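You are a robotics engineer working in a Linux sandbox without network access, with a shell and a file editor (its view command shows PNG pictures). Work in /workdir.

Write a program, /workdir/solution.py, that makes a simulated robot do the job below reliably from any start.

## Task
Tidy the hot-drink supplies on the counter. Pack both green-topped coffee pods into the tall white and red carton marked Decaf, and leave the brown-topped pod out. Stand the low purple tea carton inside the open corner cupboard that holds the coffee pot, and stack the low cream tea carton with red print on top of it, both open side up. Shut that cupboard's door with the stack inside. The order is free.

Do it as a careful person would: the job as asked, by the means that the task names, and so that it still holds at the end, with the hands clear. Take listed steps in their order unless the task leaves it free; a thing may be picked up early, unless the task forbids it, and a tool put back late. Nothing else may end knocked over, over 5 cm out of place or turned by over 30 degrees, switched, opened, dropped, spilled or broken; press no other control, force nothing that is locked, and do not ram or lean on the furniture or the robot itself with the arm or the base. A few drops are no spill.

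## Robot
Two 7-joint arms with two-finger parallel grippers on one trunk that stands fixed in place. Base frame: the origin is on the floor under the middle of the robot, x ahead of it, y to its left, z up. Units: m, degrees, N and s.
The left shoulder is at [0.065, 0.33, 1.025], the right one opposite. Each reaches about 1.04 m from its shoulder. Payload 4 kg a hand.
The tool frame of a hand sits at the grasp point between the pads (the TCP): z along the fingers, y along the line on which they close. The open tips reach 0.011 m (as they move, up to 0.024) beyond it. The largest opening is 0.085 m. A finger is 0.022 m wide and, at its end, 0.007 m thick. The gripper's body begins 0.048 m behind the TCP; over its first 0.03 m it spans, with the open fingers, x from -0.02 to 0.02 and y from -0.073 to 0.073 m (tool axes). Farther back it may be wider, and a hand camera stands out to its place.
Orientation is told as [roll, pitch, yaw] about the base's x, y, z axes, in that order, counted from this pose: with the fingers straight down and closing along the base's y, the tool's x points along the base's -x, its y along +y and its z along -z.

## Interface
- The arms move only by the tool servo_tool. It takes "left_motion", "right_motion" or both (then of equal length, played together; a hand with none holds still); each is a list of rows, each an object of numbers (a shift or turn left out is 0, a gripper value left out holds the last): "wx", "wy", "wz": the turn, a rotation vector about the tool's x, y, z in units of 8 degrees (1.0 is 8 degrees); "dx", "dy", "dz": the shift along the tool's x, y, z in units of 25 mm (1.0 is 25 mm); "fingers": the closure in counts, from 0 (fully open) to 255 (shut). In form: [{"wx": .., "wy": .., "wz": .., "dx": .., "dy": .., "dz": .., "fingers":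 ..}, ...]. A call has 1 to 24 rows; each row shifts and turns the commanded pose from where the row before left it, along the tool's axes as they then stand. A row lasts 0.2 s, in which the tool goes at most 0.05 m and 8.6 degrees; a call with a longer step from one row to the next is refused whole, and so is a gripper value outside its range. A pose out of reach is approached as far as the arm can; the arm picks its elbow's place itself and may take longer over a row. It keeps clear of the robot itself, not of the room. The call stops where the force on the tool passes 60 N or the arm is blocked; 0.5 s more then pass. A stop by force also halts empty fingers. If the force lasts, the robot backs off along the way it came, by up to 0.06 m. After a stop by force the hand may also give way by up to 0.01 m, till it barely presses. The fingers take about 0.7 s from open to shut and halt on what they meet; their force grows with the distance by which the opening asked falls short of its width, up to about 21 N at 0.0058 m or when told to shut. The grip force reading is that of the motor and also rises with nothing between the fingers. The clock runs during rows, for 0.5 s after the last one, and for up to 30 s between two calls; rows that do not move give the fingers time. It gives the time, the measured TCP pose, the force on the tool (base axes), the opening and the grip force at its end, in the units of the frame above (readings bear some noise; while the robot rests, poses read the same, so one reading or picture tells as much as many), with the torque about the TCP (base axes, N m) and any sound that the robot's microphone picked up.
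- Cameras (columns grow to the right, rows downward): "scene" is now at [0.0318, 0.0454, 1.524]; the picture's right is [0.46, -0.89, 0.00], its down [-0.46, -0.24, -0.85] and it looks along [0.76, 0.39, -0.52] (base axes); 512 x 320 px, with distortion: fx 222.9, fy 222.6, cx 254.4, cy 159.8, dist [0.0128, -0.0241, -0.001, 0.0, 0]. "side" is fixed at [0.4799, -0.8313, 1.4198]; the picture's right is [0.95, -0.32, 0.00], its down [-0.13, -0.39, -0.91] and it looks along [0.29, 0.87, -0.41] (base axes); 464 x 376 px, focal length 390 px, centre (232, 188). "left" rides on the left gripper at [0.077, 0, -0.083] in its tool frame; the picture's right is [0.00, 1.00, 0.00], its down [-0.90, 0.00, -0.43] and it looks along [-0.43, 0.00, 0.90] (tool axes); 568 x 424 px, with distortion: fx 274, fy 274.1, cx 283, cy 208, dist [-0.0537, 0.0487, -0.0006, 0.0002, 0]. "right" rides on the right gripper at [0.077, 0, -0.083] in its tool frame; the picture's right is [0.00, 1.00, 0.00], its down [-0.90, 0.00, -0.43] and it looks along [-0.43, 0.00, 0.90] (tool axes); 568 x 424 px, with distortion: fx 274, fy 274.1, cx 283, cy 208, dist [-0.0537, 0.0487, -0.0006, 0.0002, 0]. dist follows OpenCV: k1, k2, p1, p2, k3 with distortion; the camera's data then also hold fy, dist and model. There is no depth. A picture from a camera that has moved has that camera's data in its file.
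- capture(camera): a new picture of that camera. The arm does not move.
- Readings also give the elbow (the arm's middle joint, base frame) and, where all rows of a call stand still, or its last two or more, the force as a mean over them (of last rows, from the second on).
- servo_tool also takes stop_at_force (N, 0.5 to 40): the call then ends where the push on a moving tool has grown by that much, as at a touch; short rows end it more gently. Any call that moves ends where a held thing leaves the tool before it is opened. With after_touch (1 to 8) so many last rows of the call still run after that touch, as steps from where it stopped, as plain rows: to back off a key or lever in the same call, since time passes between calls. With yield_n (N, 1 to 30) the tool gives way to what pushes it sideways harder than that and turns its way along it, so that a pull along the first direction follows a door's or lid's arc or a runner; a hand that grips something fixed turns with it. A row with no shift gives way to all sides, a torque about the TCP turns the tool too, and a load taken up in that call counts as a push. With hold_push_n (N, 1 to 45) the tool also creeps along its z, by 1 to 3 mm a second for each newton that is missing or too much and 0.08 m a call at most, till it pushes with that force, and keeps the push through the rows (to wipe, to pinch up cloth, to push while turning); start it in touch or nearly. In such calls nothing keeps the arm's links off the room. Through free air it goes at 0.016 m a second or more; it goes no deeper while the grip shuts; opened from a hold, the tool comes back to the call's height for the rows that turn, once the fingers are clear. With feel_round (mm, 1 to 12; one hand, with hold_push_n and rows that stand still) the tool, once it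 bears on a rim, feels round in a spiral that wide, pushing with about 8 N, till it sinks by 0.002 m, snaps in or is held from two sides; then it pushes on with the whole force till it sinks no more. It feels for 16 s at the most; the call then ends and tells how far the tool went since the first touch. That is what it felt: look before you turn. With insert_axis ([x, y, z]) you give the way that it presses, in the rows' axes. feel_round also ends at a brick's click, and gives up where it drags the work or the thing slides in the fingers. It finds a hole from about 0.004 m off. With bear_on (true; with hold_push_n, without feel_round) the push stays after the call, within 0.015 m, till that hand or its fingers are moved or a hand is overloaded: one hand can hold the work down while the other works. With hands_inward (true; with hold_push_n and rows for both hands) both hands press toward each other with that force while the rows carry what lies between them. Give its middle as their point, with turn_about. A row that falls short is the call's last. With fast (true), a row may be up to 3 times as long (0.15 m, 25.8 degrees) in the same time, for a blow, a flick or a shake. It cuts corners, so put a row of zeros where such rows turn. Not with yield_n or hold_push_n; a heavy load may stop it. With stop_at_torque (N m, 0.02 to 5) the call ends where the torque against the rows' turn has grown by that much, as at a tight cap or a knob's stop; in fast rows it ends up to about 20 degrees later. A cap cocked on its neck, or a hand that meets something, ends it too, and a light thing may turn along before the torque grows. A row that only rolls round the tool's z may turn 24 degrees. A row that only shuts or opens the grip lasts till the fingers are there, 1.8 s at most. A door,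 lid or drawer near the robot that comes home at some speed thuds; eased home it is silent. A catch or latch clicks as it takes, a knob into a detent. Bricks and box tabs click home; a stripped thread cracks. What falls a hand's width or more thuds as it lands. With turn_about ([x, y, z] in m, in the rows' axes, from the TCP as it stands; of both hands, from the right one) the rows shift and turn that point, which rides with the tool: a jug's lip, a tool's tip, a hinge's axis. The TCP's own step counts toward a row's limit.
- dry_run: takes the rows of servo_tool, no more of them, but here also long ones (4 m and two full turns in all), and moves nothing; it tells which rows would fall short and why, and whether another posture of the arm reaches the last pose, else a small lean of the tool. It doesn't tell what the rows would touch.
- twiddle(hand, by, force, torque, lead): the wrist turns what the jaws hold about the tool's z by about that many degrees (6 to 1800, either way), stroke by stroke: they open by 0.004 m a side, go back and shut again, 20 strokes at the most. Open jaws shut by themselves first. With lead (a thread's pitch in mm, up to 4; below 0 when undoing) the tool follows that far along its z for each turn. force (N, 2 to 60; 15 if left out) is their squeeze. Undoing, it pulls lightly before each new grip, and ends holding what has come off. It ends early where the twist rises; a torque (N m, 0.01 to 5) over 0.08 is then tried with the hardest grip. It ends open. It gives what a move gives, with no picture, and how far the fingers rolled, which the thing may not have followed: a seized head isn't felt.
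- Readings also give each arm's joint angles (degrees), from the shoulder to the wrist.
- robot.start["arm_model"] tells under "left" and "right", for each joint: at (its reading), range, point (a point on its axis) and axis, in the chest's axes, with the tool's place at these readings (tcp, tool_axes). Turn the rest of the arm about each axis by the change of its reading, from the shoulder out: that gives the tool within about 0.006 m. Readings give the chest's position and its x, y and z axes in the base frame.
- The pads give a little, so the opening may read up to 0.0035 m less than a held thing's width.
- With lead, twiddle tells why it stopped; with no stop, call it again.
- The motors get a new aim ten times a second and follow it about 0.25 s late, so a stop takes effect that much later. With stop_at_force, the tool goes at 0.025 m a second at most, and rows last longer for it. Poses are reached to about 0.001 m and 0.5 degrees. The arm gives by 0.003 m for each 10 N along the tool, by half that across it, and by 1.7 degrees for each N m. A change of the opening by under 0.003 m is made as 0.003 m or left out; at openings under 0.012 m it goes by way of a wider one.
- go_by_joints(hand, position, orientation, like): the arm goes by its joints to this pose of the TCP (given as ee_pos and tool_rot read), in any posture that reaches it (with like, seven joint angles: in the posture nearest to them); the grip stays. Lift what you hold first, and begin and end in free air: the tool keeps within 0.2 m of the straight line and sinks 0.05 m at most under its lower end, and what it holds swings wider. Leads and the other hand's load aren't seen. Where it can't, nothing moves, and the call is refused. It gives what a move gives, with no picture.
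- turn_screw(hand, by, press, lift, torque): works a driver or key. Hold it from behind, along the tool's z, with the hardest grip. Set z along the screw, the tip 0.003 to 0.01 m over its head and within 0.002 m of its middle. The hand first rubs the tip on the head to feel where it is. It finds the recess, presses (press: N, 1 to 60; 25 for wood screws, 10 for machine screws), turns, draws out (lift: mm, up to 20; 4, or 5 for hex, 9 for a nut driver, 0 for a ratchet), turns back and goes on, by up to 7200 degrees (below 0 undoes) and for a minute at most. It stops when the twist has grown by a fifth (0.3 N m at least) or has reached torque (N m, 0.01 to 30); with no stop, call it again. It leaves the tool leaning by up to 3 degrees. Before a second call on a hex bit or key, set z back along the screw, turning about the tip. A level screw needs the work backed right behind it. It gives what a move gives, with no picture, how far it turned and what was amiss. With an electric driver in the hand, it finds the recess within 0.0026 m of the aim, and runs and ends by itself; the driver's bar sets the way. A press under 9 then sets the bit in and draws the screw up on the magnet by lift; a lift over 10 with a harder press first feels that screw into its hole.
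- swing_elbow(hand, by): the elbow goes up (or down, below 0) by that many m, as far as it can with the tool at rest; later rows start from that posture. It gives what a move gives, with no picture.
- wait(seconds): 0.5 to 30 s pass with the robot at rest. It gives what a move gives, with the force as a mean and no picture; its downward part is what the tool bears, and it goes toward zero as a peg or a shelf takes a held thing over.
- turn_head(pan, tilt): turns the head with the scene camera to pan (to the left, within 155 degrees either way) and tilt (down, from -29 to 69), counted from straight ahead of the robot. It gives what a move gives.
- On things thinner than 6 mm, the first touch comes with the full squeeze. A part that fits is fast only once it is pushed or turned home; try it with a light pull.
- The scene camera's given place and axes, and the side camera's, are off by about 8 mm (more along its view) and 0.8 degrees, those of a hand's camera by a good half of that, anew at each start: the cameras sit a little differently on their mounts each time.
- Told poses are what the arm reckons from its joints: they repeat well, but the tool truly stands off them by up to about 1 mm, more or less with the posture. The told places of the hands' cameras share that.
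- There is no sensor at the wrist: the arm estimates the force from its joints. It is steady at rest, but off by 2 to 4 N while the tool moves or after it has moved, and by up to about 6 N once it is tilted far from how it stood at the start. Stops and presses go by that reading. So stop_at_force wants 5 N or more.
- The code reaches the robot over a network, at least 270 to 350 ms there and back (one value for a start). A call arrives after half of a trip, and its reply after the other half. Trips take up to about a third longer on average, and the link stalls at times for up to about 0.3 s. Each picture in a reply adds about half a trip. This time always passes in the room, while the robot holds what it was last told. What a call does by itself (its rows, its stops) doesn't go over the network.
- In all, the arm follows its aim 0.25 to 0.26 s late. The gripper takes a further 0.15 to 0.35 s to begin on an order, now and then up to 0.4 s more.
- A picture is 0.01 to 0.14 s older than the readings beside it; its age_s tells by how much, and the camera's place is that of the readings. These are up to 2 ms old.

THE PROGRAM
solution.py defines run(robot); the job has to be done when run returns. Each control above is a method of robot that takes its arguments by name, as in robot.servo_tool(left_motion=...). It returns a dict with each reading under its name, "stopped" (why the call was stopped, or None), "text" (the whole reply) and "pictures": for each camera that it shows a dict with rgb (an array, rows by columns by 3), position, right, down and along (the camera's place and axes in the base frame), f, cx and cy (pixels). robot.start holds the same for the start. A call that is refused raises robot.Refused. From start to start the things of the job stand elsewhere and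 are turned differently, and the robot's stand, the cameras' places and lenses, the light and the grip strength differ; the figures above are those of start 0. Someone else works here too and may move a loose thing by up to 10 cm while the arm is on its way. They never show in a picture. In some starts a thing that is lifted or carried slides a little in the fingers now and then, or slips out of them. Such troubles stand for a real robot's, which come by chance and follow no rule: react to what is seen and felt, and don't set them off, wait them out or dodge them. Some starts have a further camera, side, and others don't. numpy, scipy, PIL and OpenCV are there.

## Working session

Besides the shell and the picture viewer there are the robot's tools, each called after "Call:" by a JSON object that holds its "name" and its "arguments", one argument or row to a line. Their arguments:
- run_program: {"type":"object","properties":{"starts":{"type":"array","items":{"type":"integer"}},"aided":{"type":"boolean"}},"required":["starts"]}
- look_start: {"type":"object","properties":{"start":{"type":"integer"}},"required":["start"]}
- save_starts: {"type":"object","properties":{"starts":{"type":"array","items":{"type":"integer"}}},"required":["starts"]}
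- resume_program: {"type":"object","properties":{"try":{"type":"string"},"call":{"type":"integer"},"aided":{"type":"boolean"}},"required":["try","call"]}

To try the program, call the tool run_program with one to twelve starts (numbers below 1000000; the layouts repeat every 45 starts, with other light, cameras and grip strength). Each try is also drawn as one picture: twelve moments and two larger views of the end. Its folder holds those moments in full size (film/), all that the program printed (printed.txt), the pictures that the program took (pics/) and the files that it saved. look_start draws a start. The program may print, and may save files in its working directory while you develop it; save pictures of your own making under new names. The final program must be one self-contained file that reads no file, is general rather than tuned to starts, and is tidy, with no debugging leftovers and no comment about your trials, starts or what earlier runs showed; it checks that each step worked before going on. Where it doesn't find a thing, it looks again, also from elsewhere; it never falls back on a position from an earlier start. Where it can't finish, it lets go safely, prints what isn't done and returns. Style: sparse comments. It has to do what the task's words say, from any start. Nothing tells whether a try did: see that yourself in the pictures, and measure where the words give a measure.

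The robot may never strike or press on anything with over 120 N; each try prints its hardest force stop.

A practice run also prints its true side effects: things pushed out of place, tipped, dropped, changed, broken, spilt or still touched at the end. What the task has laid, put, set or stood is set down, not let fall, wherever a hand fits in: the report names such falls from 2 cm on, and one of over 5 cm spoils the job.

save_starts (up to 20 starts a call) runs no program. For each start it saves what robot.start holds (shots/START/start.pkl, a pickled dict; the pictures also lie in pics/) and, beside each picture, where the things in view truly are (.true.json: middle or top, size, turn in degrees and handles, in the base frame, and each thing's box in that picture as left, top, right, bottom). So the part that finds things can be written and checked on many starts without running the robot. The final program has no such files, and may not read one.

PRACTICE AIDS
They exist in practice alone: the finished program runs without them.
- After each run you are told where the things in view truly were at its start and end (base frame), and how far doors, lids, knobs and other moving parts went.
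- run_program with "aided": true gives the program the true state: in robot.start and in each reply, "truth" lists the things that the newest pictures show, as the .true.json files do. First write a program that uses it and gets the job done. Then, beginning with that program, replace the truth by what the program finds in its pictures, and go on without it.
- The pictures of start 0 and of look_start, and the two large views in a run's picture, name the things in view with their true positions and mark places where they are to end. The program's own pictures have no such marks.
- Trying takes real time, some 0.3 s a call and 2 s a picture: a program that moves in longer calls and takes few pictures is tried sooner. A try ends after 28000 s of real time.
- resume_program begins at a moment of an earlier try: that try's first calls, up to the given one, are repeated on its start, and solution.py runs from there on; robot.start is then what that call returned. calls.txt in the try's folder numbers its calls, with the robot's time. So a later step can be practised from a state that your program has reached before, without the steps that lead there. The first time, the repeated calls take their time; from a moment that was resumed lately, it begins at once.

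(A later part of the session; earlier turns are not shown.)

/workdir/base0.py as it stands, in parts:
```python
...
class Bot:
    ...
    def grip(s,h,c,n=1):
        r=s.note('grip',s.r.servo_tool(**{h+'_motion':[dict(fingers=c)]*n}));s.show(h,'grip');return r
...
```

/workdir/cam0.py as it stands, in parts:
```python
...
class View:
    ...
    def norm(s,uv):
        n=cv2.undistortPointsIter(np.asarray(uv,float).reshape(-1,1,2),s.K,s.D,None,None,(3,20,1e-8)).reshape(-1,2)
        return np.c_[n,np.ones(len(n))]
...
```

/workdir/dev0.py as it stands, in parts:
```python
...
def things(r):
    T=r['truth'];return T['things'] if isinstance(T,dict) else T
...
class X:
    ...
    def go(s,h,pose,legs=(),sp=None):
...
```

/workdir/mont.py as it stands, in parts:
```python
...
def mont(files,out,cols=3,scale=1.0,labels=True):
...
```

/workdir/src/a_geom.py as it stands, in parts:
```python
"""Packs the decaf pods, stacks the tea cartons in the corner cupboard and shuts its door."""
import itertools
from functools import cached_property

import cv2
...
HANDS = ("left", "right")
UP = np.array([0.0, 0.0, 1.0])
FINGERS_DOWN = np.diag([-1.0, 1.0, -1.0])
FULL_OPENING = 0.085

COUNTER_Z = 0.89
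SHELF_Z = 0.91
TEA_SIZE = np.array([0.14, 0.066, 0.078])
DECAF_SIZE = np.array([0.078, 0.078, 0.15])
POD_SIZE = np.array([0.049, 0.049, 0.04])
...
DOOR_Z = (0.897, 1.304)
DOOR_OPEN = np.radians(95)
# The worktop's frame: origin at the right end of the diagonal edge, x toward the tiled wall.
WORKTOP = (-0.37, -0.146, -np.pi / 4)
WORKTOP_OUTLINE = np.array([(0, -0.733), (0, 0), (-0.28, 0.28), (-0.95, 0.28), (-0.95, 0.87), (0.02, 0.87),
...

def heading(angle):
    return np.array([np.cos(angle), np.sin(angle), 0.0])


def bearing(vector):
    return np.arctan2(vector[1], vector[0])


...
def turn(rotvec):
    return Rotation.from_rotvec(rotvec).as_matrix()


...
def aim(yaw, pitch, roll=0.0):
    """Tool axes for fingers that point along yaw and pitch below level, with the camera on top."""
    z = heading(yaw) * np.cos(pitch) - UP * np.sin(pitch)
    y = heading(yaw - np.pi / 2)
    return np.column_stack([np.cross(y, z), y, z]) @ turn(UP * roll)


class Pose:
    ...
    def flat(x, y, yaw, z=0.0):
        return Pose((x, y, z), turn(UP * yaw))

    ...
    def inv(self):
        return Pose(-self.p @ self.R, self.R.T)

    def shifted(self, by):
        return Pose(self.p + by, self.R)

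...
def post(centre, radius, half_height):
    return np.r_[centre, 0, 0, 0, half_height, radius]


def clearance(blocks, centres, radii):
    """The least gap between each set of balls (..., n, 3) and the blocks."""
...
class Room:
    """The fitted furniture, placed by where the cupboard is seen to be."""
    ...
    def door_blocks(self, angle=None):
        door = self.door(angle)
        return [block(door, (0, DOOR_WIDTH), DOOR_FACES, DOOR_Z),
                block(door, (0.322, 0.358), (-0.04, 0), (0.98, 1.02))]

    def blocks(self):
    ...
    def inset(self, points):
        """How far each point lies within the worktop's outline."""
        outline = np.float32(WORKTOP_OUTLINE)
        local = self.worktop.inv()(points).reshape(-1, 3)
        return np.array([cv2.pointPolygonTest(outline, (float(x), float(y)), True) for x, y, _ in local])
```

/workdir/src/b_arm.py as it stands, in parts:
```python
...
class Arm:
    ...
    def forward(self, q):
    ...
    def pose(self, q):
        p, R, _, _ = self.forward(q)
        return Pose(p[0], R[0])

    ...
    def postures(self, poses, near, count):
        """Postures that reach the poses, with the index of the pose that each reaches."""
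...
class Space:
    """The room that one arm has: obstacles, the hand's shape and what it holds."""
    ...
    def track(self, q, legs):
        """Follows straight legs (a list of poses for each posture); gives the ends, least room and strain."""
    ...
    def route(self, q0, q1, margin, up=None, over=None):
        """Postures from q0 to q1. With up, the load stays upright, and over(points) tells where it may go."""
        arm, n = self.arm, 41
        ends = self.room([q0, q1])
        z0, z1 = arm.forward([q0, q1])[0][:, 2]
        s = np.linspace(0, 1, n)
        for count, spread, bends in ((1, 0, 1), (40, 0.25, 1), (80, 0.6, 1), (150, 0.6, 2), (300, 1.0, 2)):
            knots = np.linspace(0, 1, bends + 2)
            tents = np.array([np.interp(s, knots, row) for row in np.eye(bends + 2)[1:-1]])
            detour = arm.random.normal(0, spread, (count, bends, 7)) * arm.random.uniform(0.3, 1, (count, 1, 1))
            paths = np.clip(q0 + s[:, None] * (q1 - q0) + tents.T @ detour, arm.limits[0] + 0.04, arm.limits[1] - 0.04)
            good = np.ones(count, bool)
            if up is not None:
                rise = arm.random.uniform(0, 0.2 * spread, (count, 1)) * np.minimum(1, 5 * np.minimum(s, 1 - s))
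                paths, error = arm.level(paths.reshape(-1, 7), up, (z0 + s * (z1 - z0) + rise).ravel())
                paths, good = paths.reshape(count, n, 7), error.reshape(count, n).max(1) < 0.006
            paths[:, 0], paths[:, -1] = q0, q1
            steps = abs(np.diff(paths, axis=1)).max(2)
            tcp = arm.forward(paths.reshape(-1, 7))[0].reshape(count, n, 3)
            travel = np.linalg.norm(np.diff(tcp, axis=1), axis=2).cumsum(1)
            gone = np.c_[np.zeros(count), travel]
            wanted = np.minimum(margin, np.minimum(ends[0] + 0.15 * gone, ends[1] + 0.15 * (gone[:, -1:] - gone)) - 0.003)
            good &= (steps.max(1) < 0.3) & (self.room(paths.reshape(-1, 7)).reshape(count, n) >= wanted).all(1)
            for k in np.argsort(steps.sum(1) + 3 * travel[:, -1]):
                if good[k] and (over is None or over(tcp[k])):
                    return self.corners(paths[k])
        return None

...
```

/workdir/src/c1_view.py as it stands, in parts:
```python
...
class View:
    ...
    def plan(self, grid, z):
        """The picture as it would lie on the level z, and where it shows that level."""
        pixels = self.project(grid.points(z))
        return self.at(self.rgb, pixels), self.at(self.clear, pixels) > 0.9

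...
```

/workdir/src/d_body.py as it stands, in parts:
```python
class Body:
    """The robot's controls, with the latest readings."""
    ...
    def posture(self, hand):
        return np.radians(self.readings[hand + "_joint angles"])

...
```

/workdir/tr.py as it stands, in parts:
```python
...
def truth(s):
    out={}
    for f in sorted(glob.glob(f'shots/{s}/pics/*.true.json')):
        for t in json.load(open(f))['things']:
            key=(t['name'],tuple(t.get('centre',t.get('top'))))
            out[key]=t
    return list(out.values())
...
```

```bash
cd /workdir; cat off.py tr.py mont.py dev0.py; cat ex3.py; ls runs runs/*; cat feas.py
```

```text
import pickle,sys,time,glob
for f in sorted(glob.glob('src/[a-c]*.py')): exec(open(f).read())
from tr import truth
from mont import mont
np.set_printoptions(precision=3,suppress=True,linewidth=200)
def world(T):
    g=[t for t in T if t['name']=='appliance garage'][0]
    yaw=np.radians(g['yaw']+90);c=np.array(g['top'])-0.19*heading(yaw)
    return Room(Pose.flat(c[0],c[1],yaw))
def mkviews(st,r,mounts):
    arms={h:Arm(st,h) for h in HANDS}
    balls=np.vstack([arms[h].balls(np.radians(r[h+'_joint angles']),r[h+'_opening']) for h in HANDS])
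    return [View(c,p,mounts.setdefault(c,np.zeros(6)),balls) for c,p in r.get('pictures',{}).items()]
def runviews(run,st,M):
    r0=dict(st);V=[]
    for t,r in pickle.load(open(run+'/log.pkl','rb')):
        r0.update(r)
        if r.get('pictures'):
            for v in mkviews(st,r0,M): v.r=dict(r0);V.append(v)
    return V
import json,glob,pickle,sys
def truth(s):
    out={}
    for f in sorted(glob.glob(f'shots/{s}/pics/*.true.json')):
        for t in json.load(open(f))['things']:
            key=(t['name'],tuple(t.get('centre',t.get('top'))))
            out[key]=t
    return list(out.values())
if __name__=='__main__':
  for s in range(30):
    d=pickle.load(open(f'shots/{s}/start.pkl','rb'))
    print('==',s,list(d['pictures']),d.get('head pan, tilt'),d['left_ee_pos'],d['right_ee_pos'],d['chest position'])
    for t in sorted(truth(s),key=lambda t:t['name']):
        print('   ',t['name'],t.get('centre',t.get('top')),t.get('size'),t.get('yaw'),t.get('pivot',''),t.get('handles',''),t.get('now',''))
import sys,cv2,numpy as np
def mont(files,out,cols=3,scale=1.0,labels=True):
    ims=[cv2.imread(f) if isinstance(f,str) else f for f in files]
    ims=[cv2.resize(i,None,fx=scale,fy=scale,interpolation=cv2.INTER_CUBIC if scale>1 else cv2.INTER_AREA) for i in ims]
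    h=max(i.shape[0] for i in ims);w=max(i.shape[1] for i in ims)
    rows=(len(ims)+cols-1)//cols
    M=np.zeros((rows*h,cols*w,3),np.uint8)
    for k,i in enumerate(ims):
        if labels and isinstance(files[k],str):
            cv2.putText(i,files[k][-32:],(2,12),0,0.4,(0,255,255),1)
        M[k//cols*h:k//cols*h+i.shape[0],k%cols*w:k%cols*w+i.shape[1]]=i
    cv2.imwrite(out,M)
if __name__=='__main__':
    mont(sys.argv[4:],sys.argv[1],int(sys.argv[2]),float(sys.argv[3]))
import pickle
np.set_printoptions(precision=4,suppress=True,linewidth=200)
LOG=[]
_call=Body.call
def call(self,control,**a):
    r=_call(self,control,**a);LOG.append((control,{k:v for k,v in r.items()}|{'args':a}));return r
Body.call=call
def world(T):
    g=[t for t in T if t['name']=='appliance garage'][0]
    yaw=np.radians(g['yaw']+90);c=np.array(g['top'])-0.19*heading(yaw)
    return Room(Pose.flat(c[0],c[1],yaw))
def blk(t):
    f=Pose.flat(*t['centre'][:2],np.radians(t['yaw']));x,y,z=t['size']
    return block(f,(-x/2,x/2),(-y/2,y/2),(0.89,0.89+z),x/2 if 'pod' in t['name'] and 'box' not in t['name'] else 0)
def things(r):
    T=r['truth'];return T['things'] if isinstance(T,dict) else T
D=np.radians
class X:
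    def __init__(s,robot):
        s.b=Body(robot);s.T=things(robot.start);s.room=world(s.T)
    def space(s,h,op=0.085,door=True):
        o='left' if h=='right' else 'right'
        return Space(s.b.arms[h],s.room.blocks()+(s.room.door_blocks() if door else [])+s.b.arms[o].blocks(s.b.posture(o)),[blk(t) for t in s.T if 'foot_top_z' in t],op)
    def go(s,h,pose,legs=(),sp=None):
        sp=sp or s.space(h);q,_=sp.arm.postures([pose],s.b.posture(h),40)
        sp2=s.space(h);sp2.loose=[post((9,9,9),0,0)]
        _,l,st=sp2.track(q,[list(legs)]*len(q))
        for k in np.argsort(st*2+abs(q-s.b.posture(h)).sum(1)*0.2+(l<0.003)*10):
            path=sp.route(s.b.posture(h),q[k],0.015)
            if path is None: continue
            for w in path:
                r=s.b.swing(h,w)
                if r: print('swing',r)
            return
        print('NO ROUTE');raise Failed()
    def tr(s,tag,name='tea box',cam='side'):
        r=s.b.call('capture',camera=cam)
        print(tag,[(t['centre'],t.get('yaw'),t.get('tilt'),t.get('now')) for t in things(r) if t['name']==name])
    def st(s,h,tag=''):
        r=s.b.readings;print(tag,r['t'],r[h+'_ee_pos'],'F',r[h+'_force'],'op',r[h+'_opening'],r[h+'_finger_force'],r['stopped'])
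def run(robot):
    x=X(robot);b=x.b;h='left'
    def cream():
        r=b.call('capture',camera=h)
        t=min((t for t in things(r) if t['name']=='tea box'),key=lambda t:t['centre'][0]);return np.array(t['centre']),D(t['yaw']+180),t['tilt']
    try:
        x.go('right',Pose((0.4,-0.45,1.25),aim(0,D(60))))
        c=np.array([0.653,0.056,0.968]);y=D(59)
        x.go(h,Pose(c+0.06*UP-0.05*heading(y),aim(y,D(35))))
        for op in (0.085,0.071):
            c,y,_=cream();c[2]=0.968
            b.set_jaws(h,op)
            g=Pose(c-0.028*UP-0.06*heading(y),aim(y,D(35)))
            b.glide(h,g.shifted(0.06*UP));b.glide(h,g);b.glide(h,g.shifted(0.045*heading(y)),0.004)
            c2,_,t=cream();print(op,'a at contact',0.07+(b.pose(h).p-c2)@heading(y),c2,t)
            b.glide(h,g);b.glide(h,g.shifted(0.07*UP))
        b.set_jaws(h,0.085)
        for th,a,d in ((35,0.025,0.028),(35,0.035,0.018),(45,0.03,0.02),(30,0.025,0.035)):
            c,y,_=cream();c[2]=0.968
            g=Pose(c-d*UP+(a-0.07)*heading(y),aim(y,D(th)))
            b.glide(h,g.shifted(0.06*UP));b.glide(h,g);b.set_jaws(h,0);x.st(h,str((th,a,d)));print('  closed',cream())
            b.glide(h,g.shifted(0.02*UP));print('  up',cream());b.call('wait',seconds=30);print('  30s',cream())
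            b.glide(h,g.shifted(-0.006*UP),0.004,stop_at_force=5);x.st(h,'  set');print('  set',cream())
            b.set_jaws(h,0.085);b.glide(h,g.shifted(0.06*UP));print('  left',cream())
    finally: pickle.dump(LOG,open('log.pkl','wb'))
runs:
002_start1
005_start0
006_start0
007_start0
008_start0

runs/002_start1:
pics

runs/005_start0:
calls.txt
film
film.png
log.pkl
pics
printed.txt
solution.py

runs/006_start0:
calls.txt
film
film.png
log.pkl
pics
printed.txt
solution.py

runs/007_start0:
calls.txt
film
film.png
log.pkl
pics
printed.txt
solution.py

runs/008_start0:
calls.txt
film
film.png
log.pkl
pics
printed.txt
solution.py
import pickle,sys,time
exec(open('src/a_geom.py').read());exec(open('src/b_arm.py').read())
from tr import truth
np.set_printoptions(precision=3,suppress=True,linewidth=200)
def world(s):
    T=truth(s);g=[t for t in T if t['name']=='appliance garage'][0]
    yaw=np.radians(g['yaw']+90);c=np.array(g['top'])-0.19*heading(yaw)
    return Room(Pose.flat(c[0],c[1],yaw)),T
def blk(t):
    f=Pose.flat(*t['centre'][:2],np.radians(t['yaw']));x,y,z=t['size']
    return block(f,(-x/2,x/2),(-y/2,y/2),(0.89,0.89+z),x/2 if 'pod' in t['name'] and 'box' not in t['name'] else 0)
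if __name__=='__main__':
  for s in range(45):
    st=pickle.load(open(f'shots/{s}/start.pkl','rb'));room,T=world(s)
    teas=[t for t in T if t['name']=='tea box'];out=f'{s:2d} '
    arms={h:Arm(st,h) for h in HANDS};t0=time.time()
    P=[25,30,35,40,45,50,60,70,80,90]
    for t in sorted(teas,key=lambda t:-room.worktop.inv()(t['centre'])[0]):
      for h in HANDS:
        sp=Space(arms[h],room.blocks()+room.door_blocks(),[blk(o) for o in T if 'foot_top_z' in o and o is not t and o['name']!='decaf coffee pod'],0.085)
        poses=[];tag=[]
        for d in (0,180):
            y=np.radians(t['yaw']+d)
            for p in P:
                poses.append(Pose(np.r_[t['centre'][:2],0.948]-0.035*heading(y),aim(y,np.radians(p))));tag.append(p)
        q,i=arms[h].postures(poses,np.zeros(7),16)
        ok=set()
        if len(q):
            _,l,sn=sp.track(q,[[poses[k].shifted(0.07*UP)] for k in i]);ok={tag[k] for k in i[(l>0.004)&(sn<1.2)]}
        out+=' '+h[0]+':'+''.join(str(p//10) if p in ok else '.' for p in P)
      out+=' |'
    for h in HANDS:
        sp=Space(arms[h],room.blocks()+room.door_blocks(),[],0.085)
        poses=[room.cupboard*Pose((0.075,-0.04,1.06),aim(np.radians(d),np.radians(p))) for p in P for d in (-20,0,20)]
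        q,i=arms[h].postures(poses,np.zeros(7),16);ok=set()
        if len(q): ok={P[k//3] for k in i[(sp.room(q)>0.004)]}
        out+=' '+h[0]+':'+''.join(str(p//10) if p in ok else '.' for p in P)
    print(out,'%.1f'%(time.time()-t0))
```

View /workdir/start0/pics/000_scene.png

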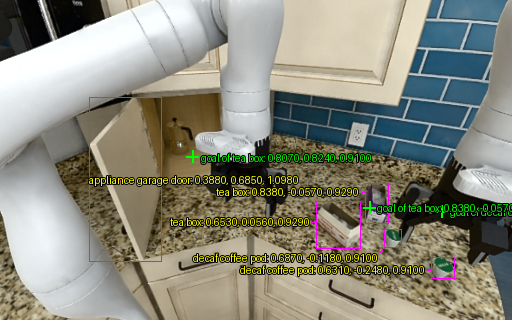

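```bash
cd /workdir; python -c "
from mont import mont
import glob
f=sorted(glob.glob('runs/006_start0/pics/*'));f=[x for x in f if x.endswith('png')];print(f)
mont(f[:12],'v/m.png',4,0.7)
"; python - <<'E'
import sys
sys.path.insert(0,'/workdir')
import os; os.chdir('/workdir')
from tr import truth
for t in truth(0): print(t)
E
```

```text
['runs/006_start0/pics/000_left.png', 'runs/006_start0/pics/000_right.png', 'runs/006_start0/pics/000_scene.png', 'runs/006_start0/pics/000_side.png', 'runs/006_start0/pics/003_left.png', 'runs/006_start0/pics/005_left.png', 'runs/006_start0/pics/008_left.png', 'runs/006_start0/pics/010_left.png', 'runs/006_start0/pics/013_left.png', 'runs/006_start0/pics/015_left.png', 'runs/006_start0/pics/018_left.png', 'runs/006_start0/pics/020_left.png', 'runs/006_start0/pics/023_left.png', 'runs/006_start0/pics/025_left.png', 'runs/006_start0/pics/028_left.png', 'runs/006_start0/pics/030_left.png', 'runs/006_start0/pics/033_left.png', 'runs/006_start0/pics/036_right.png', 'runs/006_start0/pics/038_right.png', 'runs/006_start0/pics/041_right.png', 'runs/006_start0/pics/043_right.png', 'runs/006_start0/pics/046_right.png', 'runs/006_start0/pics/048_right.png', 'runs/006_start0/pics/051_right.png', 'runs/006_start0/pics/053_right.png']
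{'name': 'decaf coffee pod', 'centre': [0.687, -0.118, 0.91], 'size': [0.049, 0.049, 0.04], 'yaw': 13.0, 'tilt': 0, 'foot_top_z': [0.89, 0.93], 'box': [207, 243, 228, 268]}
{'name': 'coffee pod box', 'centre': [0.941, -0.315, 0.965], 'size': [0.078, 0.078, 0.15], 'yaw': 25.0, 'tilt': 0, 'foot_top_z': [0.89, 1.04], 'box': [339, 219, 400, 311]}
{'name': 'decaf coffee pod', 'centre': [0.631, -0.248, 0.91], 'size': [0.049, 0.049, 0.04], 'yaw': -51.0, 'tilt': 0, 'foot_top_z': [0.89, 0.93], 'box': [196, 282, 222, 312]}
{'name': 'tea box', 'centre': [0.838, -0.057, 0.929], 'size': [0.14, 0.066, 0.078], 'yaw': -175.0, 'tilt': 0, 'foot_top_z': [0.89, 0.968], 'box': [238, 202, 298, 250]}
{'name': 'appliance garage', 'top': [0.807, 0.824, 0.91], 'size': [0.32, 0.34], 'yaw': -45.0}
{'name': 'tea box', 'centre': [0.653, 0.056, 0.929], 'size': [0.14, 0.066, 0.078], 'yaw': -121.0, 'tilt': 0, 'foot_top_z': [0.89, 0.968], 'box': [165, 190, 205, 243]}
{'name': 'appliance garage door', 'centre': [0.388, 0.685, 1.098], 'handles': [[0.255, 0.611, 1.0]], 'moves': 'turns', 'axis': [0.0, 0.0, -1.0], 'pivot': [0.528, 0.812, 1.0], 'now': 95.0, 'shut_open': [0.0, 95.0], 'box': [23, 43, 120, 176]}
```

View /workdir/v/m.png

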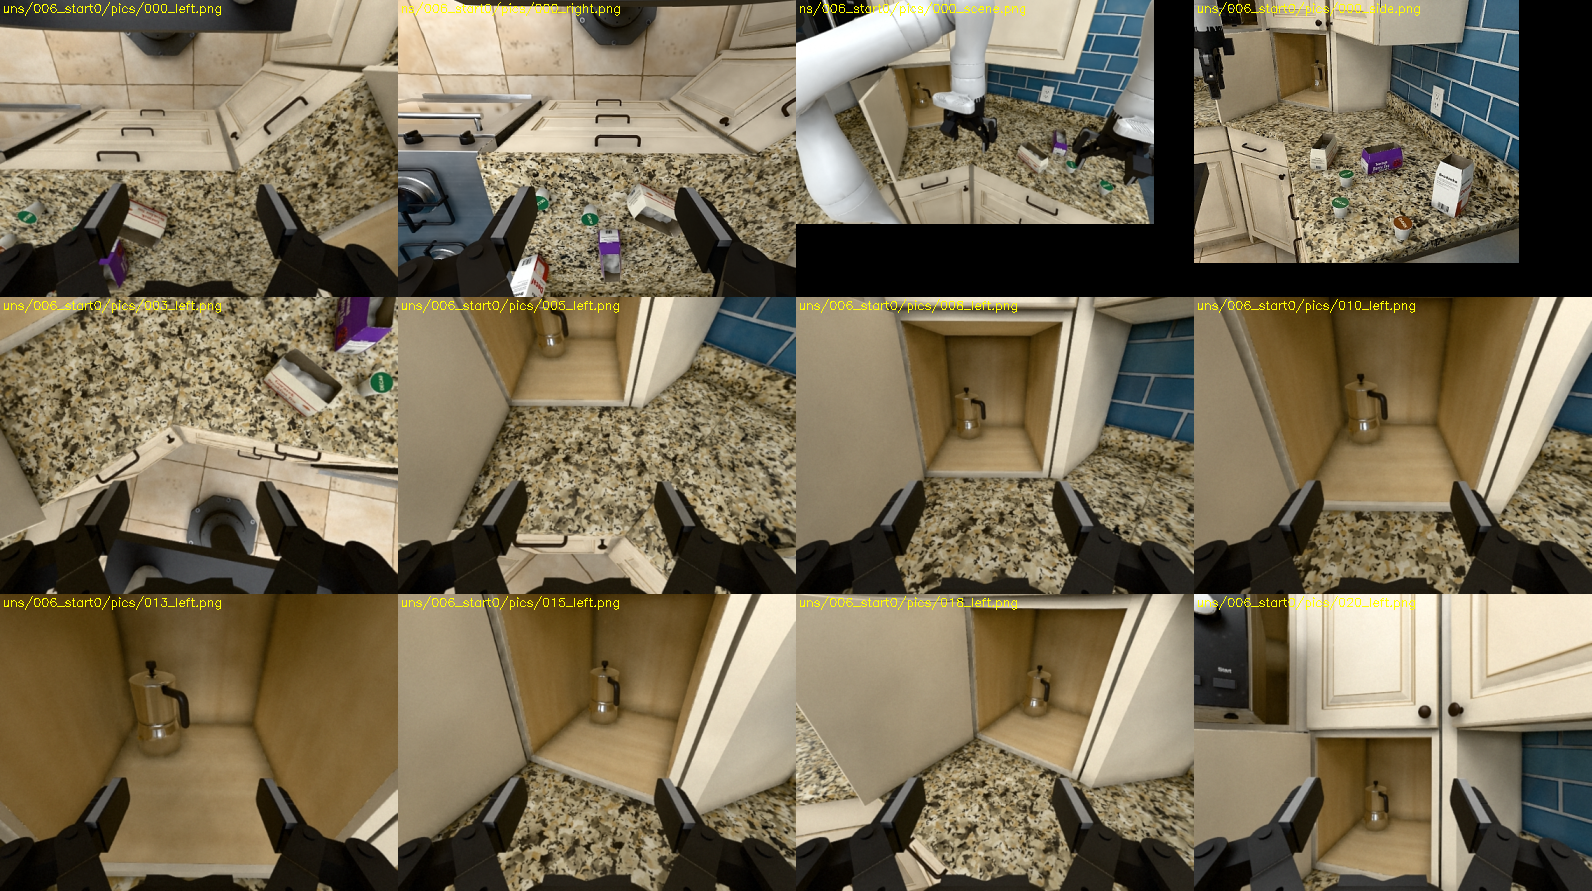

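```bash
cd /workdir; cat >> src/a_geom.py <<'E'
class Thing:
    """A loose thing; its pose lies at its middle, with z toward its lid or open side."""

    def __init__(self, kind, pose):
        self.kind, self.pose = kind, pose
        self.is_pod = kind in ("green", "brown")
        self.size = POD_SIZE if self.is_pod else DECAF_SIZE if kind == "decaf" else TEA_SIZE

    @property
    def upright(self):
        return self.pose.R[2, 2] > 0.9

    @property
    def top(self):
        return self.pose(UP * self.size[2] / 2)

    def block(self):
        if self.is_pod:
            return post(self.pose.p, *((0.0245, 0.02) if self.upright else (0.031, 0.026)))
        level = np.argmin(abs(self.pose.R[2]))
        frame = Pose.flat(*self.pose.p[:2], bearing(self.pose.R[:, level]), self.pose.p[2])
        half = abs(frame.R.T @ self.pose.R) @ self.size / 2
        return block(frame, *np.c_[-half, half])

    def balls(self, tool):
        """Its shape as balls in the frame of the tool that holds it."""
        if self.is_pod:
            local = np.array([(0, 0, 0.003, 0.025)])
        else:
            reach = self.size / 2 - 0.012
            local = np.array([(*(reach * (x, y, z)), 0.014) for x in np.linspace(-1, 1, 5) for y in (-1, 1) for z in (-1, 1)]
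                             + [(x, 0, 0, 0.033) for x in (-0.037, 0, 0.037)])
        return np.c_[(tool.inv() * self.pose)(local[:, :3]), local[:, 3]]


E
python - <<'E'
import re
s=open('/workdir/src/a_geom.py').read()
s=s.replace("in local])\n\nclass Thing","in local])\n\n\nclass Thing")
open('/workdir/src/a_geom.py','w').write(s)
E
cat > src/e_plan.py <<'E'
@dataclass
class Grip:
    tool: Pose
    jaws: float
    widths: tuple
    cost: float


@dataclass
class Way:
    """Poses to pass in straight legs, with the postures at the first and the last."""
    poses: list
    cost: float
    aim: object = None
    first: np.ndarray = None
    last: np.ndarray = None


def ahead_of(tool):
    """The level direction in which the hand faces."""
    return np.cross(UP, tool.R[:, 1]) / np.linalg.norm(tool.R[:2, 1])


def spun(pose, about, angle):
    R = turn(UP * angle)
    return Pose(about + R @ (pose.p - about), R @ pose.R)


def pod_grips(pod, shoulder):
    facing = bearing(pod.pose.p - shoulder)
    grips = []
    for swerve, pitch in itertools.product(np.radians(np.arange(-100, 101, 20)), np.radians([88, 74, 60, 48, 38, 28, 20])):
        R = aim(facing + swerve, pitch)
        grips.append(Grip(Pose(pod.top - 0.005 * R[:, 2], R), 0.078, (0.036, 0.054), 0.3 * abs(pitch - 1.0) + 0.1 * abs(swerve)))
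    return grips


def width_grips(carton):
    """Across the carton near one end, with the palm just clear of its rim."""
    grips = []
    for end, pitch in itertools.product((0, np.pi), np.radians([25, 32, 39, 46, 55, 70, 88])):
        yaw, below = carton.pose.yaw + end, 0.021
        inward = min(0.07, (0.033 - below * np.sin(pitch)) / np.cos(pitch))
        at = carton.top - below * UP + (inward - TEA_SIZE[0] / 2) * heading(yaw)
        grips.append(Grip(Pose(at, aim(yaw, pitch)), FULL_OPENING, (0.053, 0.071), 0.5 * abs(pitch - 0.68)))
    return grips


def wall_grips(carton):
    """On an end wall, with one finger inside the carton."""
    grips = []
    for end, side, pitch in itertools.product((-1, 1), (-1, 1), np.radians([30, 45, 60, 80])):
        yaw = carton.pose.yaw + side * np.pi / 2
        below = np.interp(pitch, np.radians([30, 45, 80]), (-0.004, 0, 0.006))
        at = carton.top + end * 0.066 * heading(carton.pose.yaw) - below * UP - 0.004 * np.cos(pitch) * heading(yaw)
        grips.append(Grip(Pose(at, aim(yaw, pitch)), 0.04, (0.001, 0.012), 0.8 + 0.8 * abs(pitch - 1.0)))
    return grips


class Planner:
    """Chooses grips, postures and routes among the furniture and the things as they were last seen."""

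    def __init__(self, body, scene):
        self.body, self.scene = body, scene
        self.rests = {}

    def space(self, hand, jaws, without=(), load=(), door=None):
        room, other = self.scene.room, other_hand(hand)
        arm = self.body.arms[other].blocks(self.rests.get(other, self.body.posture(other)))
        loose = [thing.block() for thing in self.scene.things if thing not in without] + self.scene.unseen()
        return Space(self.body.arms[hand], room.blocks() + room.door_blocks(door) + arm, loose, jaws, load)

    def feasible(self, hand, ways, spaces, near, seeds=10, margin=0.004):
        """The ways that the arm can follow, cheapest first; spaces holds the room for each leg."""
        arm = self.body.arms[hand]
        first, index = arm.postures([way.poses[0] for way in ways], near, seeds) if ways else ((), ())
        if not len(first):
            return []
        q, least, strain = first, spaces[0].room(first), arm.strain(first)
        for leg, space in enumerate([None, *spaces][:len(ways[0].poses)]):
            if leg:
                q, room, tight = space.track(q, [[ways[i].poses[leg]] for i in index])
                least, strain = np.minimum(least, room), np.maximum(strain, tight)
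            good = (least > margin) & (strain < 1.1)
            if not good.any():
                return []
            first, index, q, least, strain = first[good], index[good], q[good], least[good], strain[good]
        cost = 1.5 * strain + 40 * np.maximum(0, 0.02 - least) + 0.08 * abs(first - near).sum(1)
        found = [Way(ways[i].poses, ways[i].cost + c, ways[i].aim, a, b) for i, c, a, b in zip(index, cost, first, q)]
        return sorted(found, key=lambda way: way.cost)

    def picks(self, hand, thing, grips):
        found = []
        for jaws in {grip.jaws for grip in grips}:
            ways = [Way([g.tool.shifted(0.075 * UP - 0.04 * ahead_of(g.tool)), g.tool.shifted(0.055 * UP), g.tool,
                         g.tool.shifted(LIFT * UP)], g.cost, g) for g in grips if g.jaws == jaws]
            found += self.feasible(hand, ways, [self.space(hand, jaws, [thing])] * 3, self.body.posture(hand))
        return sorted(found, key=lambda way: way.cost)

    def places(self, hand, thing, tool, goal, near):
        """Ways to bring the thing, held by a tool at that pose, to the goal."""
        held, load = thing.pose.inv() * tool, thing.balls(tool)
        ways = [Way(goal.poses(spot * held), cost, spot) for spot, cost in goal.spots(thing)]
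        spaces = [self.space(hand, goal.jaws, [thing], load), self.space(hand, goal.jaws, [thing, goal.support])]
        return self.feasible(hand, ways, [spaces[0], spaces[1], spaces[1], spaces[1]], near, 6)

    def carry(self, hand, thing, tool, q0, q1):
        """A route that keeps the thing upright and over the worktop."""
        room = self.scene.room
        middle = tool.inv()(thing.pose.p)
        space = self.space(hand, FULL_OPENING, [thing], thing.balls(tool))
        return space.route(q0, q1, 0.015, tool.R.T @ UP, lambda p, R: room.inset(p + R @ middle).min() > 0.01)

    def transfer(self, thing, grips_for, goal, tries=8):
        """The cheapest hand and pick from which the thing can also be brought to the goal."""
        options = [(way.cost, hand, way) for hand in HANDS if goal.within_reach(self.body.arms[hand])
                   for way in self.picks(hand, thing, grips_for(hand))]
        plans, hopeless = [], set()
        for cost, hand, pick in sorted(options, key=lambda option: option[0]):
            tool = pick.aim.tool
            kind = (hand, round(tool.R[2, 2], 2), pick.aim.jaws, 0 if thing.is_pod else id(pick.aim))
            if kind in hopeless:
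                continue
            if len(plans) >= tries or plans and cost > min(plan[0] for plan in plans):
                break
            places = self.places(hand, thing, tool, goal, pick.last)
            if not places:
                hopeless.add(kind)
            plans += [(cost + place.cost, hand, pick, place) for place in places[:1]]
        for cost, hand, pick, place in sorted(plans, key=lambda plan: plan[0]):
            there = self.space(hand, pick.aim.jaws).route(self.body.posture(hand), pick.first, 0.02)
            if there is not None and self.carry(hand, thing, pick.aim.tool, pick.last, place.first) is not None:
                return hand, pick
        return None


E
cat > src/f_goals.py <<'E'
class Goal:
    """Where a thing is to be let go. Its poses run: stand-off, above the spot, at it, hand withdrawn."""
    support, jaws, stand_off = None, FULL_OPENING, 0.02

    def __init__(self, scene, centre):
        self.scene, self.centre = scene, centre

    def within_reach(self, arm):
        return np.linalg.norm(self.centre - arm.shoulder) < 1.1

    def poses(self, tool):
        ahead = ahead_of(tool)
        return [tool.shifted(0.04 * UP - self.stand_off * ahead), tool.shifted(0.028 * UP), tool,
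                tool.shifted(0.065 * UP - 0.02 * ahead)]


class IntoDecaf(Goal):
    jaws, stand_off = 0.062, 0.07

    def __init__(self, scene):
        self.support = scene.find("decaf")
        super().__init__(scene, self.support.top)

    def spots(self, pod):
        return [(Pose(self.support.top + 0.002 * UP, turn(UP * yaw) @ pod.pose.R), 0)
                for yaw in np.radians(np.arange(0, 360, 20))]

    def poses(self, tool):
        ahead = ahead_of(tool)
        return [tool.shifted(0.06 * UP - self.stand_off * ahead), tool.shifted(0.045 * UP), tool,
                tool.shifted(0.06 * UP - 0.02 * ahead)]


class OnShelf(Goal):
    stand_off = 0.19

    def __init__(self, scene):
        super().__init__(scene, scene.room.cupboard((*STACK_SPOT, SHELF_Z + TEA_SIZE[2] / 2)))

    def spots(self, carton):
        return [(Pose(self.centre, self.scene.room.cupboard.R @ turn(UP * (swerve + end))), abs(swerve))
                for swerve in np.radians([-24, -12, 0, 12, 24]) for end in (0, np.pi)]


class OnPurple(Goal):
    stand_off = 0.19

    def __init__(self, scene):
        self.support = scene.find("purple")
        super().__init__(scene, self.support.top)

    def spots(self, carton):
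        return [(self.support.pose * Pose.flat(0, 0, end, TEA_SIZE[2]), 0) for end in (0, np.pi)]


class OnWorktop(Goal):
    def __init__(self, scene, choices):
        super().__init__(scene, choices[0][0].p)
        self.choices = choices

    def within_reach(self, arm):
        return True

    def spots(self, thing):
        return self.choices


E
python - <<'E'
s=open('/workdir/src/a_geom.py').read()
s=s.replace("import itertools\n","import itertools\nfrom dataclasses import dataclass\n")
s=s.replace("FULL_OPENING = 0.085\n","FULL_OPENING = 0.085\nLIFT = 0.045\n")
s=s.replace("DOOR_OPEN = np.radians(95)\n","DOOR_OPEN = np.radians(95)\nSTACK_SPOT = (0.105, -0.055)\n")
s=s.replace("def heading(angle):",'def other_hand(hand):\n    return HANDS[1 - HANDS.index(hand)]\n\n\ndef heading(angle):')
open('/workdir/src/a_geom.py','w').write(s)
s=open('/workdir/src/b_arm.py').read()
s=s.replace("""            tcp = arm.forward(paths.reshape(-1, 7))[0].reshape(count, n, 3)
""","""            tcp, axes, _, _ = arm.forward(paths.reshape(-1, 7))
            tcp, axes = tcp.reshape(count, n, 3), axes.reshape(count, n, 3, 3)
""").replace("over(tcp[k])","over(tcp[k], axes[k])").replace("over(points)","over(places, axes)")
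open('/workdir/src/b_arm.py','w').write(s)
E
cat > fe2.py <<'E'
import pickle,sys,time,glob
for f in sorted(glob.glob('src/[a-f]*.py')): exec(open(f).read())
from tr import truth
np.set_printoptions(precision=3,suppress=True,linewidth=200)
class R:
    class Refused(Exception): pass
class S:
    def __init__(s,T):
        g=[t for t in T if t['name']=='appliance garage'][0]
        yaw=np.radians(g['yaw']+90);c=np.array(g['top'])-0.19*heading(yaw)
        s.room=Room(Pose.flat(c[0],c[1],yaw));s.things=[]
        teas=sorted([t for t in T if t['name']=='tea box'],key=lambda t:-s.room.worktop.inv()(t['centre'])[0])
        for t in T:
            k={'decaf coffee pod':'green','dark roast coffee pod':'brown','coffee pod box':'decaf','tea box':'purple' if t is teas[0] else 'cream'}.get(t['name'])
            if k: s.things.append(Thing(k,Pose(t['centre'],turn(UP*np.radians(t['yaw'])))))
    def find(s,k): return next((t for t in s.things if t.kind==k),None)
    def unseen(s): return []
def setup(s):
    r=R();r.start=pickle.load(open(f'shots/{s}/start.pkl','rb'));sc=S(truth(s));b=Body(r);P=Planner(b,sc)
    for h,y in (('left',0.33),('right',-0.42)):
        ways=[Way([Pose((x,y+dy,1.25),aim(0,np.radians(p)))],0) for x in (0.28,0.33) for p in (70,88) for dy in (0,-0.06)]
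        w=P.feasible(h,ways,[P.space(h,0.085)],b.posture(h),10,0.02)
        P.rests[h]=w[0].first;b.readings[h+'_joint angles']=np.degrees(w[0].first)
    return b,sc,P
def ds(pl):
    if not pl: return 'NONE   '
    h,p=pl;return f'{h[0]}{np.degrees(np.arcsin(-p.aim.tool.R[2,2])):.0f}/{p.cost:.1f}'
if __name__=='__main__':
  for s in map(int,sys.argv[1:]):
    t0=time.time();b,sc,P=setup(s);out=f'{s:2d} '
    if sc.find('decaf'):
      for pod in [t for t in sc.things if t.kind=='green']:
        out+=' pod '+ds(P.transfer(pod,lambda h:pod_grips(pod,b.arms[h].shoulder),IntoDecaf(sc)))
    sc.things=[t for t in sc.things if t.kind!='green']
    pu,cr=sc.find('purple'),sc.find('cream')
    out+=' purple '+ds(P.transfer(pu,lambda h:width_grips(pu),OnShelf(sc)))
    pu.pose=OnShelf(sc).spots(pu)[4][0]
    if cr: out+=' cream '+ds(P.transfer(cr,lambda h:width_grips(cr),OnPurple(sc)))
    print(out,'%.1fs'%(time.time()-t0),flush=True)
E
export OMP_NUM_THREADS=1 OPENBLAS_NUM_THREADS=1; (python fe2.py $(seq 0 22) > v/a.txt 2>&1 &) ; python fe2.py $(seq 23 44) > v/b.txt 2>&1; sleep 5; cat v/a.txt v/b.txt
```

```text
 0  pod r38/0.6 pod r38/0.6 purple l39/0.3 cream l32/0.9 3.3s
 1  pod l20/0.6 pod r20/0.6 purple l55/0.4 cream l32/0.5 3.2s
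 2  pod r74/0.4 pod r60/0.2 purple l39/0.5 cream l25/0.6 2.7s
 3  pod r48/0.5 pod r48/0.5 purple l25/1.8 cream l32/0.6 2.9s
 4  pod r48/0.6 pod r48/0.5 purple NONE    cream l32/0.5 2.6s
 5  pod r48/0.4 pod r48/0.5 purple NONE    cream l32/0.4 2.2s
 6  pod r48/0.5 pod r48/0.4 purple l32/1.4 cream l32/0.7 6.2s
 7  pod l28/0.6 pod l20/0.5 purple l55/0.6 cream l32/0.6 3.2s
 8  pod NONE    pod r48/0.4 purple l39/0.3 cream l25/0.7 2.2s
 9  pod r48/0.5 pod r38/0.6 purple l39/0.4 cream l32/1.1 3.0s
10  pod r60/0.3 pod r60/0.3 purple l46/0.4 cream l32/1.1 2.9s
11  pod l48/0.3 pod l48/0.4 purple l46/0.9 cream NONE    2.3s
12  pod l20/0.5 pod l20/0.6 purple NONE    cream l32/0.7 2.8s
13  pod l28/0.6 pod r20/0.6 purple l46/0.6 cream l32/0.4 3.7s
14  pod r48/0.5 pod r48/0.5 purple NONE    cream NONE    2.0s
15  pod r60/0.3 pod r60/0.3 purple l46/0.3 cream NONE    2.7s
16  pod r48/0.5 pod r48/0.5 purple l55/0.5 cream l32/2.1 2.9s
17  pod r60/0.3 pod r60/0.3 purple NONE    cream NONE    1.7s
18  pod r48/0.5 pod r48/0.4 purple NONE    cream l32/0.4 2.7s
19  pod r20/0.7 pod NONE    purple l55/0.4 cream l32/1.5 2.4s
20  pod r60/0.3 pod r48/0.6 purple l39/0.4 cream l25/0.6 3.1s
21  pod r20/0.9 pod r20/0.7 purple l55/0.4 cream l32/0.8 3.3s
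22  pod r48/0.4 pod r48/0.5 purple l46/0.4 cream l32/0.4 3.1s
23  pod l28/0.5 pod r38/0.5 purple NONE    cream NONE    2.2s
24  pod r60/0.3 pod r74/0.3 purple r32/0.6 cream r32/0.9 3.3s
25  pod r28/0.5 pod l20/0.6 purple l46/0.5 cream l32/1.5 3.5s
26  pod l38/0.5 pod l28/0.5 purple NONE    cream l32/1.9 2.6s
27  pod r48/0.5 pod r38/0.5 purple r25/0.6 cream NONE    2.7s
28  pod r48/0.5 pod r48/0.4 purple l39/0.3 cream l32/0.4 2.5s
29  pod r38/0.5 pod r38/0.6 purple l32/0.9 cream l32/0.5 3.3s
30  pod r48/0.5 pod r48/0.5 purple l39/0.3 cream l25/0.6 3.4s
31  pod l28/0.6 pod l20/0.7 purple NONE    cream l32/0.4 2.6s
32  pod r60/0.3 pod r60/0.3 purple l55/0.5 cream l32/0.6 2.8s
33  pod l28/0.5 pod l38/0.4 purple NONE    cream l25/1.2 3.0s
34  pod r48/0.5 pod r48/0.4 purple NONE    cream l32/0.5 2.3s
35  pod r60/0.3 pod r60/1.2 purple l39/0.4 cream l32/0.5 3.4s
36  pod l28/0.5 pod r28/0.5 purple l46/0.3 cream l32/1.2 3.5s
37  pod r48/0.5 pod r48/0.5 purple NONE    cream l32/0.5 2.5s
38  pod l20/0.6 pod l20/0.6 purple NONE    cream l32/0.5 2.8s
39  pod r48/0.5 pod r48/0.5 purple NONE    cream l32/1.3 2.3s
40  pod r20/1.0 pod r28/0.5 purple NONE    cream l25/0.6 2.0s
41  pod r48/0.4 pod r48/0.5 purple l46/0.6 cream l32/1.0 3.2s
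42  pod r60/0.3 pod r60/0.2 purple l55/0.6 cream l25/0.5 2.8s
43  pod l60/0.2 pod r74/0.3 purple l39/0.9 cream l32/0.4 3.4s
44  pod l38/0.5 pod l38/0.5 purple l46/0.6 cream l32/0.7 3.5s
```

```bash
cd /workdir; python - <<'E'
s=open('/workdir/src/e_plan.py').read()
s=s.replace('''            ways = [Way([g.tool.shifted(0.075 * UP - 0.04 * ahead_of(g.tool)), g.tool.shifted(0.055 * UP), g.tool,
                         g.tool.shifted(LIFT * UP)], g.cost, g) for g in grips if g.jaws == jaws]
''','''            ways = [Way(pick_poses(grip.tool), grip.cost, grip) for grip in grips if grip.jaws == jaws]
''')
s=s.replace('''def pod_grips(''','''def pick_poses(tool):
    """Stand-off, above the grip, the grip, lifted."""
    return [tool.shifted(0.075 * UP - 0.04 * ahead_of(tool)), tool.shifted(0.055 * UP), tool, tool.shifted(LIFT * UP)]


def pod_grips(''')
s=s.replace('''        spaces = [self.space(hand, goal.jaws, [thing], load), self.space(hand, goal.jaws, [thing, goal.support])]
        return self.feasible(hand, ways, [spaces[0], spaces[1], spaces[1], spaces[1]], near, 6)
''','''        bare = self.space(hand, goal.jaws, [thing, goal.support])
        return self.feasible(hand, ways, [self.space(hand, goal.jaws, [thing], load), bare, bare], near, 6)
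''')
s=s.rstrip()+'''

    def free_spots(self, thing, xs, ys, yaws):
        """Upright poses on the worktop that leave room round the thing."""
        room, others = self.scene.room, [t.block() for t in self.scene.things if t is not thing]
        shape = Thing(thing.kind, Pose.flat(0, 0, 0)).balls(Pose.flat(0, 0, 0))
        spots = [room.worktop * Pose.flat(x, y, yaw, COUNTER_Z + thing.size[2] / 2) for x in xs for y in ys for yaw in yaws]
        gaps = clearance(others + room.door_blocks(), np.array([spot(shape[:, :3]) for spot in spots]), shape[:, 3])
        return [(spot, 5 * max(0, 0.1 - gap)) for spot, gap in zip(spots, gaps)
                if gap > 0.035 and room.inset(spot(shape[:, :3])).min() > 0.04]

    def stations(self, thing, grips_for, goal):
        """Places on the worktop from which a hand can take the thing on to its goal."""
        standing = Thing(thing.kind, Pose.flat(*thing.pose.p[:2], 0, COUNTER_Z + thing.size[2] / 2))
        finishes = []
        for hand in HANDS:
            for grip in {round(grip.tool.R[2, 2], 2): grip for grip in grips_for(standing, hand)}.values():
                places = self.places(hand, standing, grip.tool, goal, self.rests[hand], thing)
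                finishes += [(grip.cost + place.cost, hand, grip, place.first) for place in places[:1]]
        if not finishes:
            return []
        _, hand, grip, near = min(finishes, key=lambda finish: finish[0])
        spots = self.free_spots(thing, (0.1, 0.17, 0.24), np.arange(-0.52, 0.06, 0.08), np.radians(np.arange(0, 360, 20)))
        ways = [Way(pick_poses(spot * standing.pose.inv() * grip.tool), cost, spot) for spot, cost in spots]
        best = {}
        for way in self.feasible(hand, ways, [self.space(hand, grip.jaws, [thing])] * 3, near, 3, 0.015):
            best.setdefault(id(way.aim), (way.aim, way.cost))
        return list(best.values())[:40]


'''
s=s.replace('''    def places(self, hand, thing, tool, goal, near):''','''    def places(self, hand, thing, tool, goal, near, instead_of=None):''')
s=s.replace("self.space(hand, goal.jaws, [thing, goal.support])","self.space(hand, goal.jaws, [thing, instead_of, goal.support])").replace("self.space(hand, goal.jaws, [thing], load)","self.space(hand, goal.jaws, [thing, instead_of], load)")
s=s.replace("grips_for(hand))]","grips_for(thing, hand))]")
s=s.replace('''    def feasible(self''','''    def firm_grips(self, thing, hand):
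        return pod_grips(thing, self.body.arms[hand].shoulder) if thing.is_pod else width_grips(thing)

    def any_grips(self, thing, hand):
        return self.firm_grips(thing, hand) + ([] if thing.is_pod else wall_grips(thing))

    def feasible(self''')
s=s.replace("def stations(self, thing, grips_for, goal)","def stations(self, thing, goal)").replace("for grip in grips_for(standing, hand)}","for grip in self.firm_grips(standing, hand)}")
open('/workdir/src/e_plan.py','w').write(s)
s=open('/workdir/src/f_goals.py').read()
s=s.replace('''    def spots(self, thing):
        return self.choices
''','''    def spots(self, thing):
        turns = np.radians((0, 90, 180, 270) if thing.is_pod else (0, 180))
        return [(spot * Pose.flat(0, 0, angle), cost) for spot, cost in self.choices for angle in turns]
''')
open('/workdir/src/f_goals.py','w').write(s)
s=open('fe2.py').read()
s=s[:s.index("if __name__")]+'''
def move(P,sc,t,goal):
    pl=P.transfer(t,P.firm_grips,goal)
    if pl: return ds(pl)
    st=P.stations(t,goal)
    if not st: return 'NOSTATION'
    g=OnWorktop(sc,st);pl=P.transfer(t,P.any_grips,g)
    if not pl: return 'NONE'
    h,p=pl;w=P.places(h,t,p.aim.tool,g,p.last)[0];t.pose=w.aim
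    return '['+ds(pl)+('W' if p.aim.jaws<0.05 else '')+' %.2f,%.2f'%tuple(sc.room.worktop.inv()(t.pose.p)[:2])+'] '+ds(P.transfer(t,P.firm_grips,goal))
if __name__=='__main__':
  for s in map(int,sys.argv[1:]):
    t0=time.time();b,sc,P=setup(s);out=f'{s:2d} '
    if sc.find('decaf'):
      for pod in [t for t in sc.things if t.kind=='green']:
        out+=' pod '+move(P,sc,pod,IntoDecaf(sc))
    sc.things=[t for t in sc.things if t.kind!='green']
    pu,cr=sc.find('purple'),sc.find('cream')
    out+=' purple '+move(P,sc,pu,OnShelf(sc))
    pu.pose=OnShelf(sc).spots(pu)[4][0]
    if cr: out+=' cream '+move(P,sc,cr,OnPurple(sc))
    print(out,'%.1fs'%(time.time()-t0),flush=True)
'''
open('fe2.py','w').write(s)
E
export OMP_NUM_THREADS=1 OPENBLAS_NUM_THREADS=1; (python fe2.py 4 5 8 11 12 14 15 17 18 19 > v/a.txt 2>&1 &) ; python fe2.py 23 26 27 31 33 34 37 38 39 40 > v/b.txt 2>&1; sleep 8; cat v/a.txt v/b.txt
```

```text
 4  pod r48/0.6 pod r48/0.5 purple [r55/0.9 0.17,0.04] l39/0.4 cream l32/0.5 5.1s
 5  pod r48/0.4 pod r48/0.5 purple [l45/1.2W 0.17,-0.44] l46/0.5 cream l32/0.4 4.6s
 8  pod NONE pod r48/0.4 purple l39/0.2 cream l32/0.6 4.4s
11  pod l48/0.3 pod l48/0.4 purple l46/0.9 cream [l60/1.1W 0.24,-0.12] l25/0.6 5.1s
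12  pod l20/0.5 pod l20/0.6 purple [l45/1.3W 0.10,-0.44] l39/0.3 cream l32/0.7 6.5s
14  pod r48/0.5 pod r48/0.5 purple NONE cream [l60/1.1W 0.17,-0.12] l32/0.6 6.9s
15  pod r60/0.3 pod r60/0.3 purple l46/0.3 cream [l70/0.6 0.24,0.04] l32/0.6 6.5s
17  pod r60/0.3 pod r60/0.3 purple [l45/1.3W 0.10,0.04] l55/0.5 cream [l60/1.1W 0.17,0.04] l32/0.6 8.1s
18  pod r48/0.5 pod r48/0.4 purple [r46/1.0 0.24,0.04] l39/0.3 cream l32/0.4 6.1s
19  pod r20/0.7 pod [l60/0.3 0.10,-0.52] l20/0.6 purple l55/0.4 cream l32/1.5 6.0s
23  pod l28/0.5 pod r38/0.5 purple [l45/1.7W 0.17,-0.44] l55/0.3 cream [r55/0.7 0.24,-0.04] l32/0.6 8.7s
26  pod l38/0.5 pod l28/0.5 purple NONE cream l25/2.0 13.9s
27  pod r48/0.5 pod r38/0.5 purple r25/0.6 cream [r70/0.5 0.24,0.04] r32/0.6 8.0s
31  pod l28/0.6 pod l20/0.7 purple [r32/0.5 0.24,-0.28] l55/0.4 cream l32/0.4 6.5s
33  pod l28/0.5 pod l38/0.4 purple [l45/1.3W 0.10,-0.36] l55/0.4 cream l32/0.6 6.4s
34  pod r48/0.5 pod r48/0.4 purple [r39/0.4 0.17,0.04] l39/0.3 cream l25/0.6 6.2s
37  pod r48/0.5 pod r48/0.5 purple [r46/0.4 0.10,-0.44] l55/0.4 cream l25/0.6 5.7s
38  pod l20/0.6 pod l20/0.6 purple [l60/1.1W 0.10,0.04] l55/0.5 cream l32/0.5 5.6s
39  pod r48/0.5 pod r48/0.5 purple [r39/0.3 0.10,-0.28] l55/0.4 cream l32/1.0 5.4s
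40  pod r20/1.0 pod r28/0.5 purple NONE cream l32/0.5 13.1s
```

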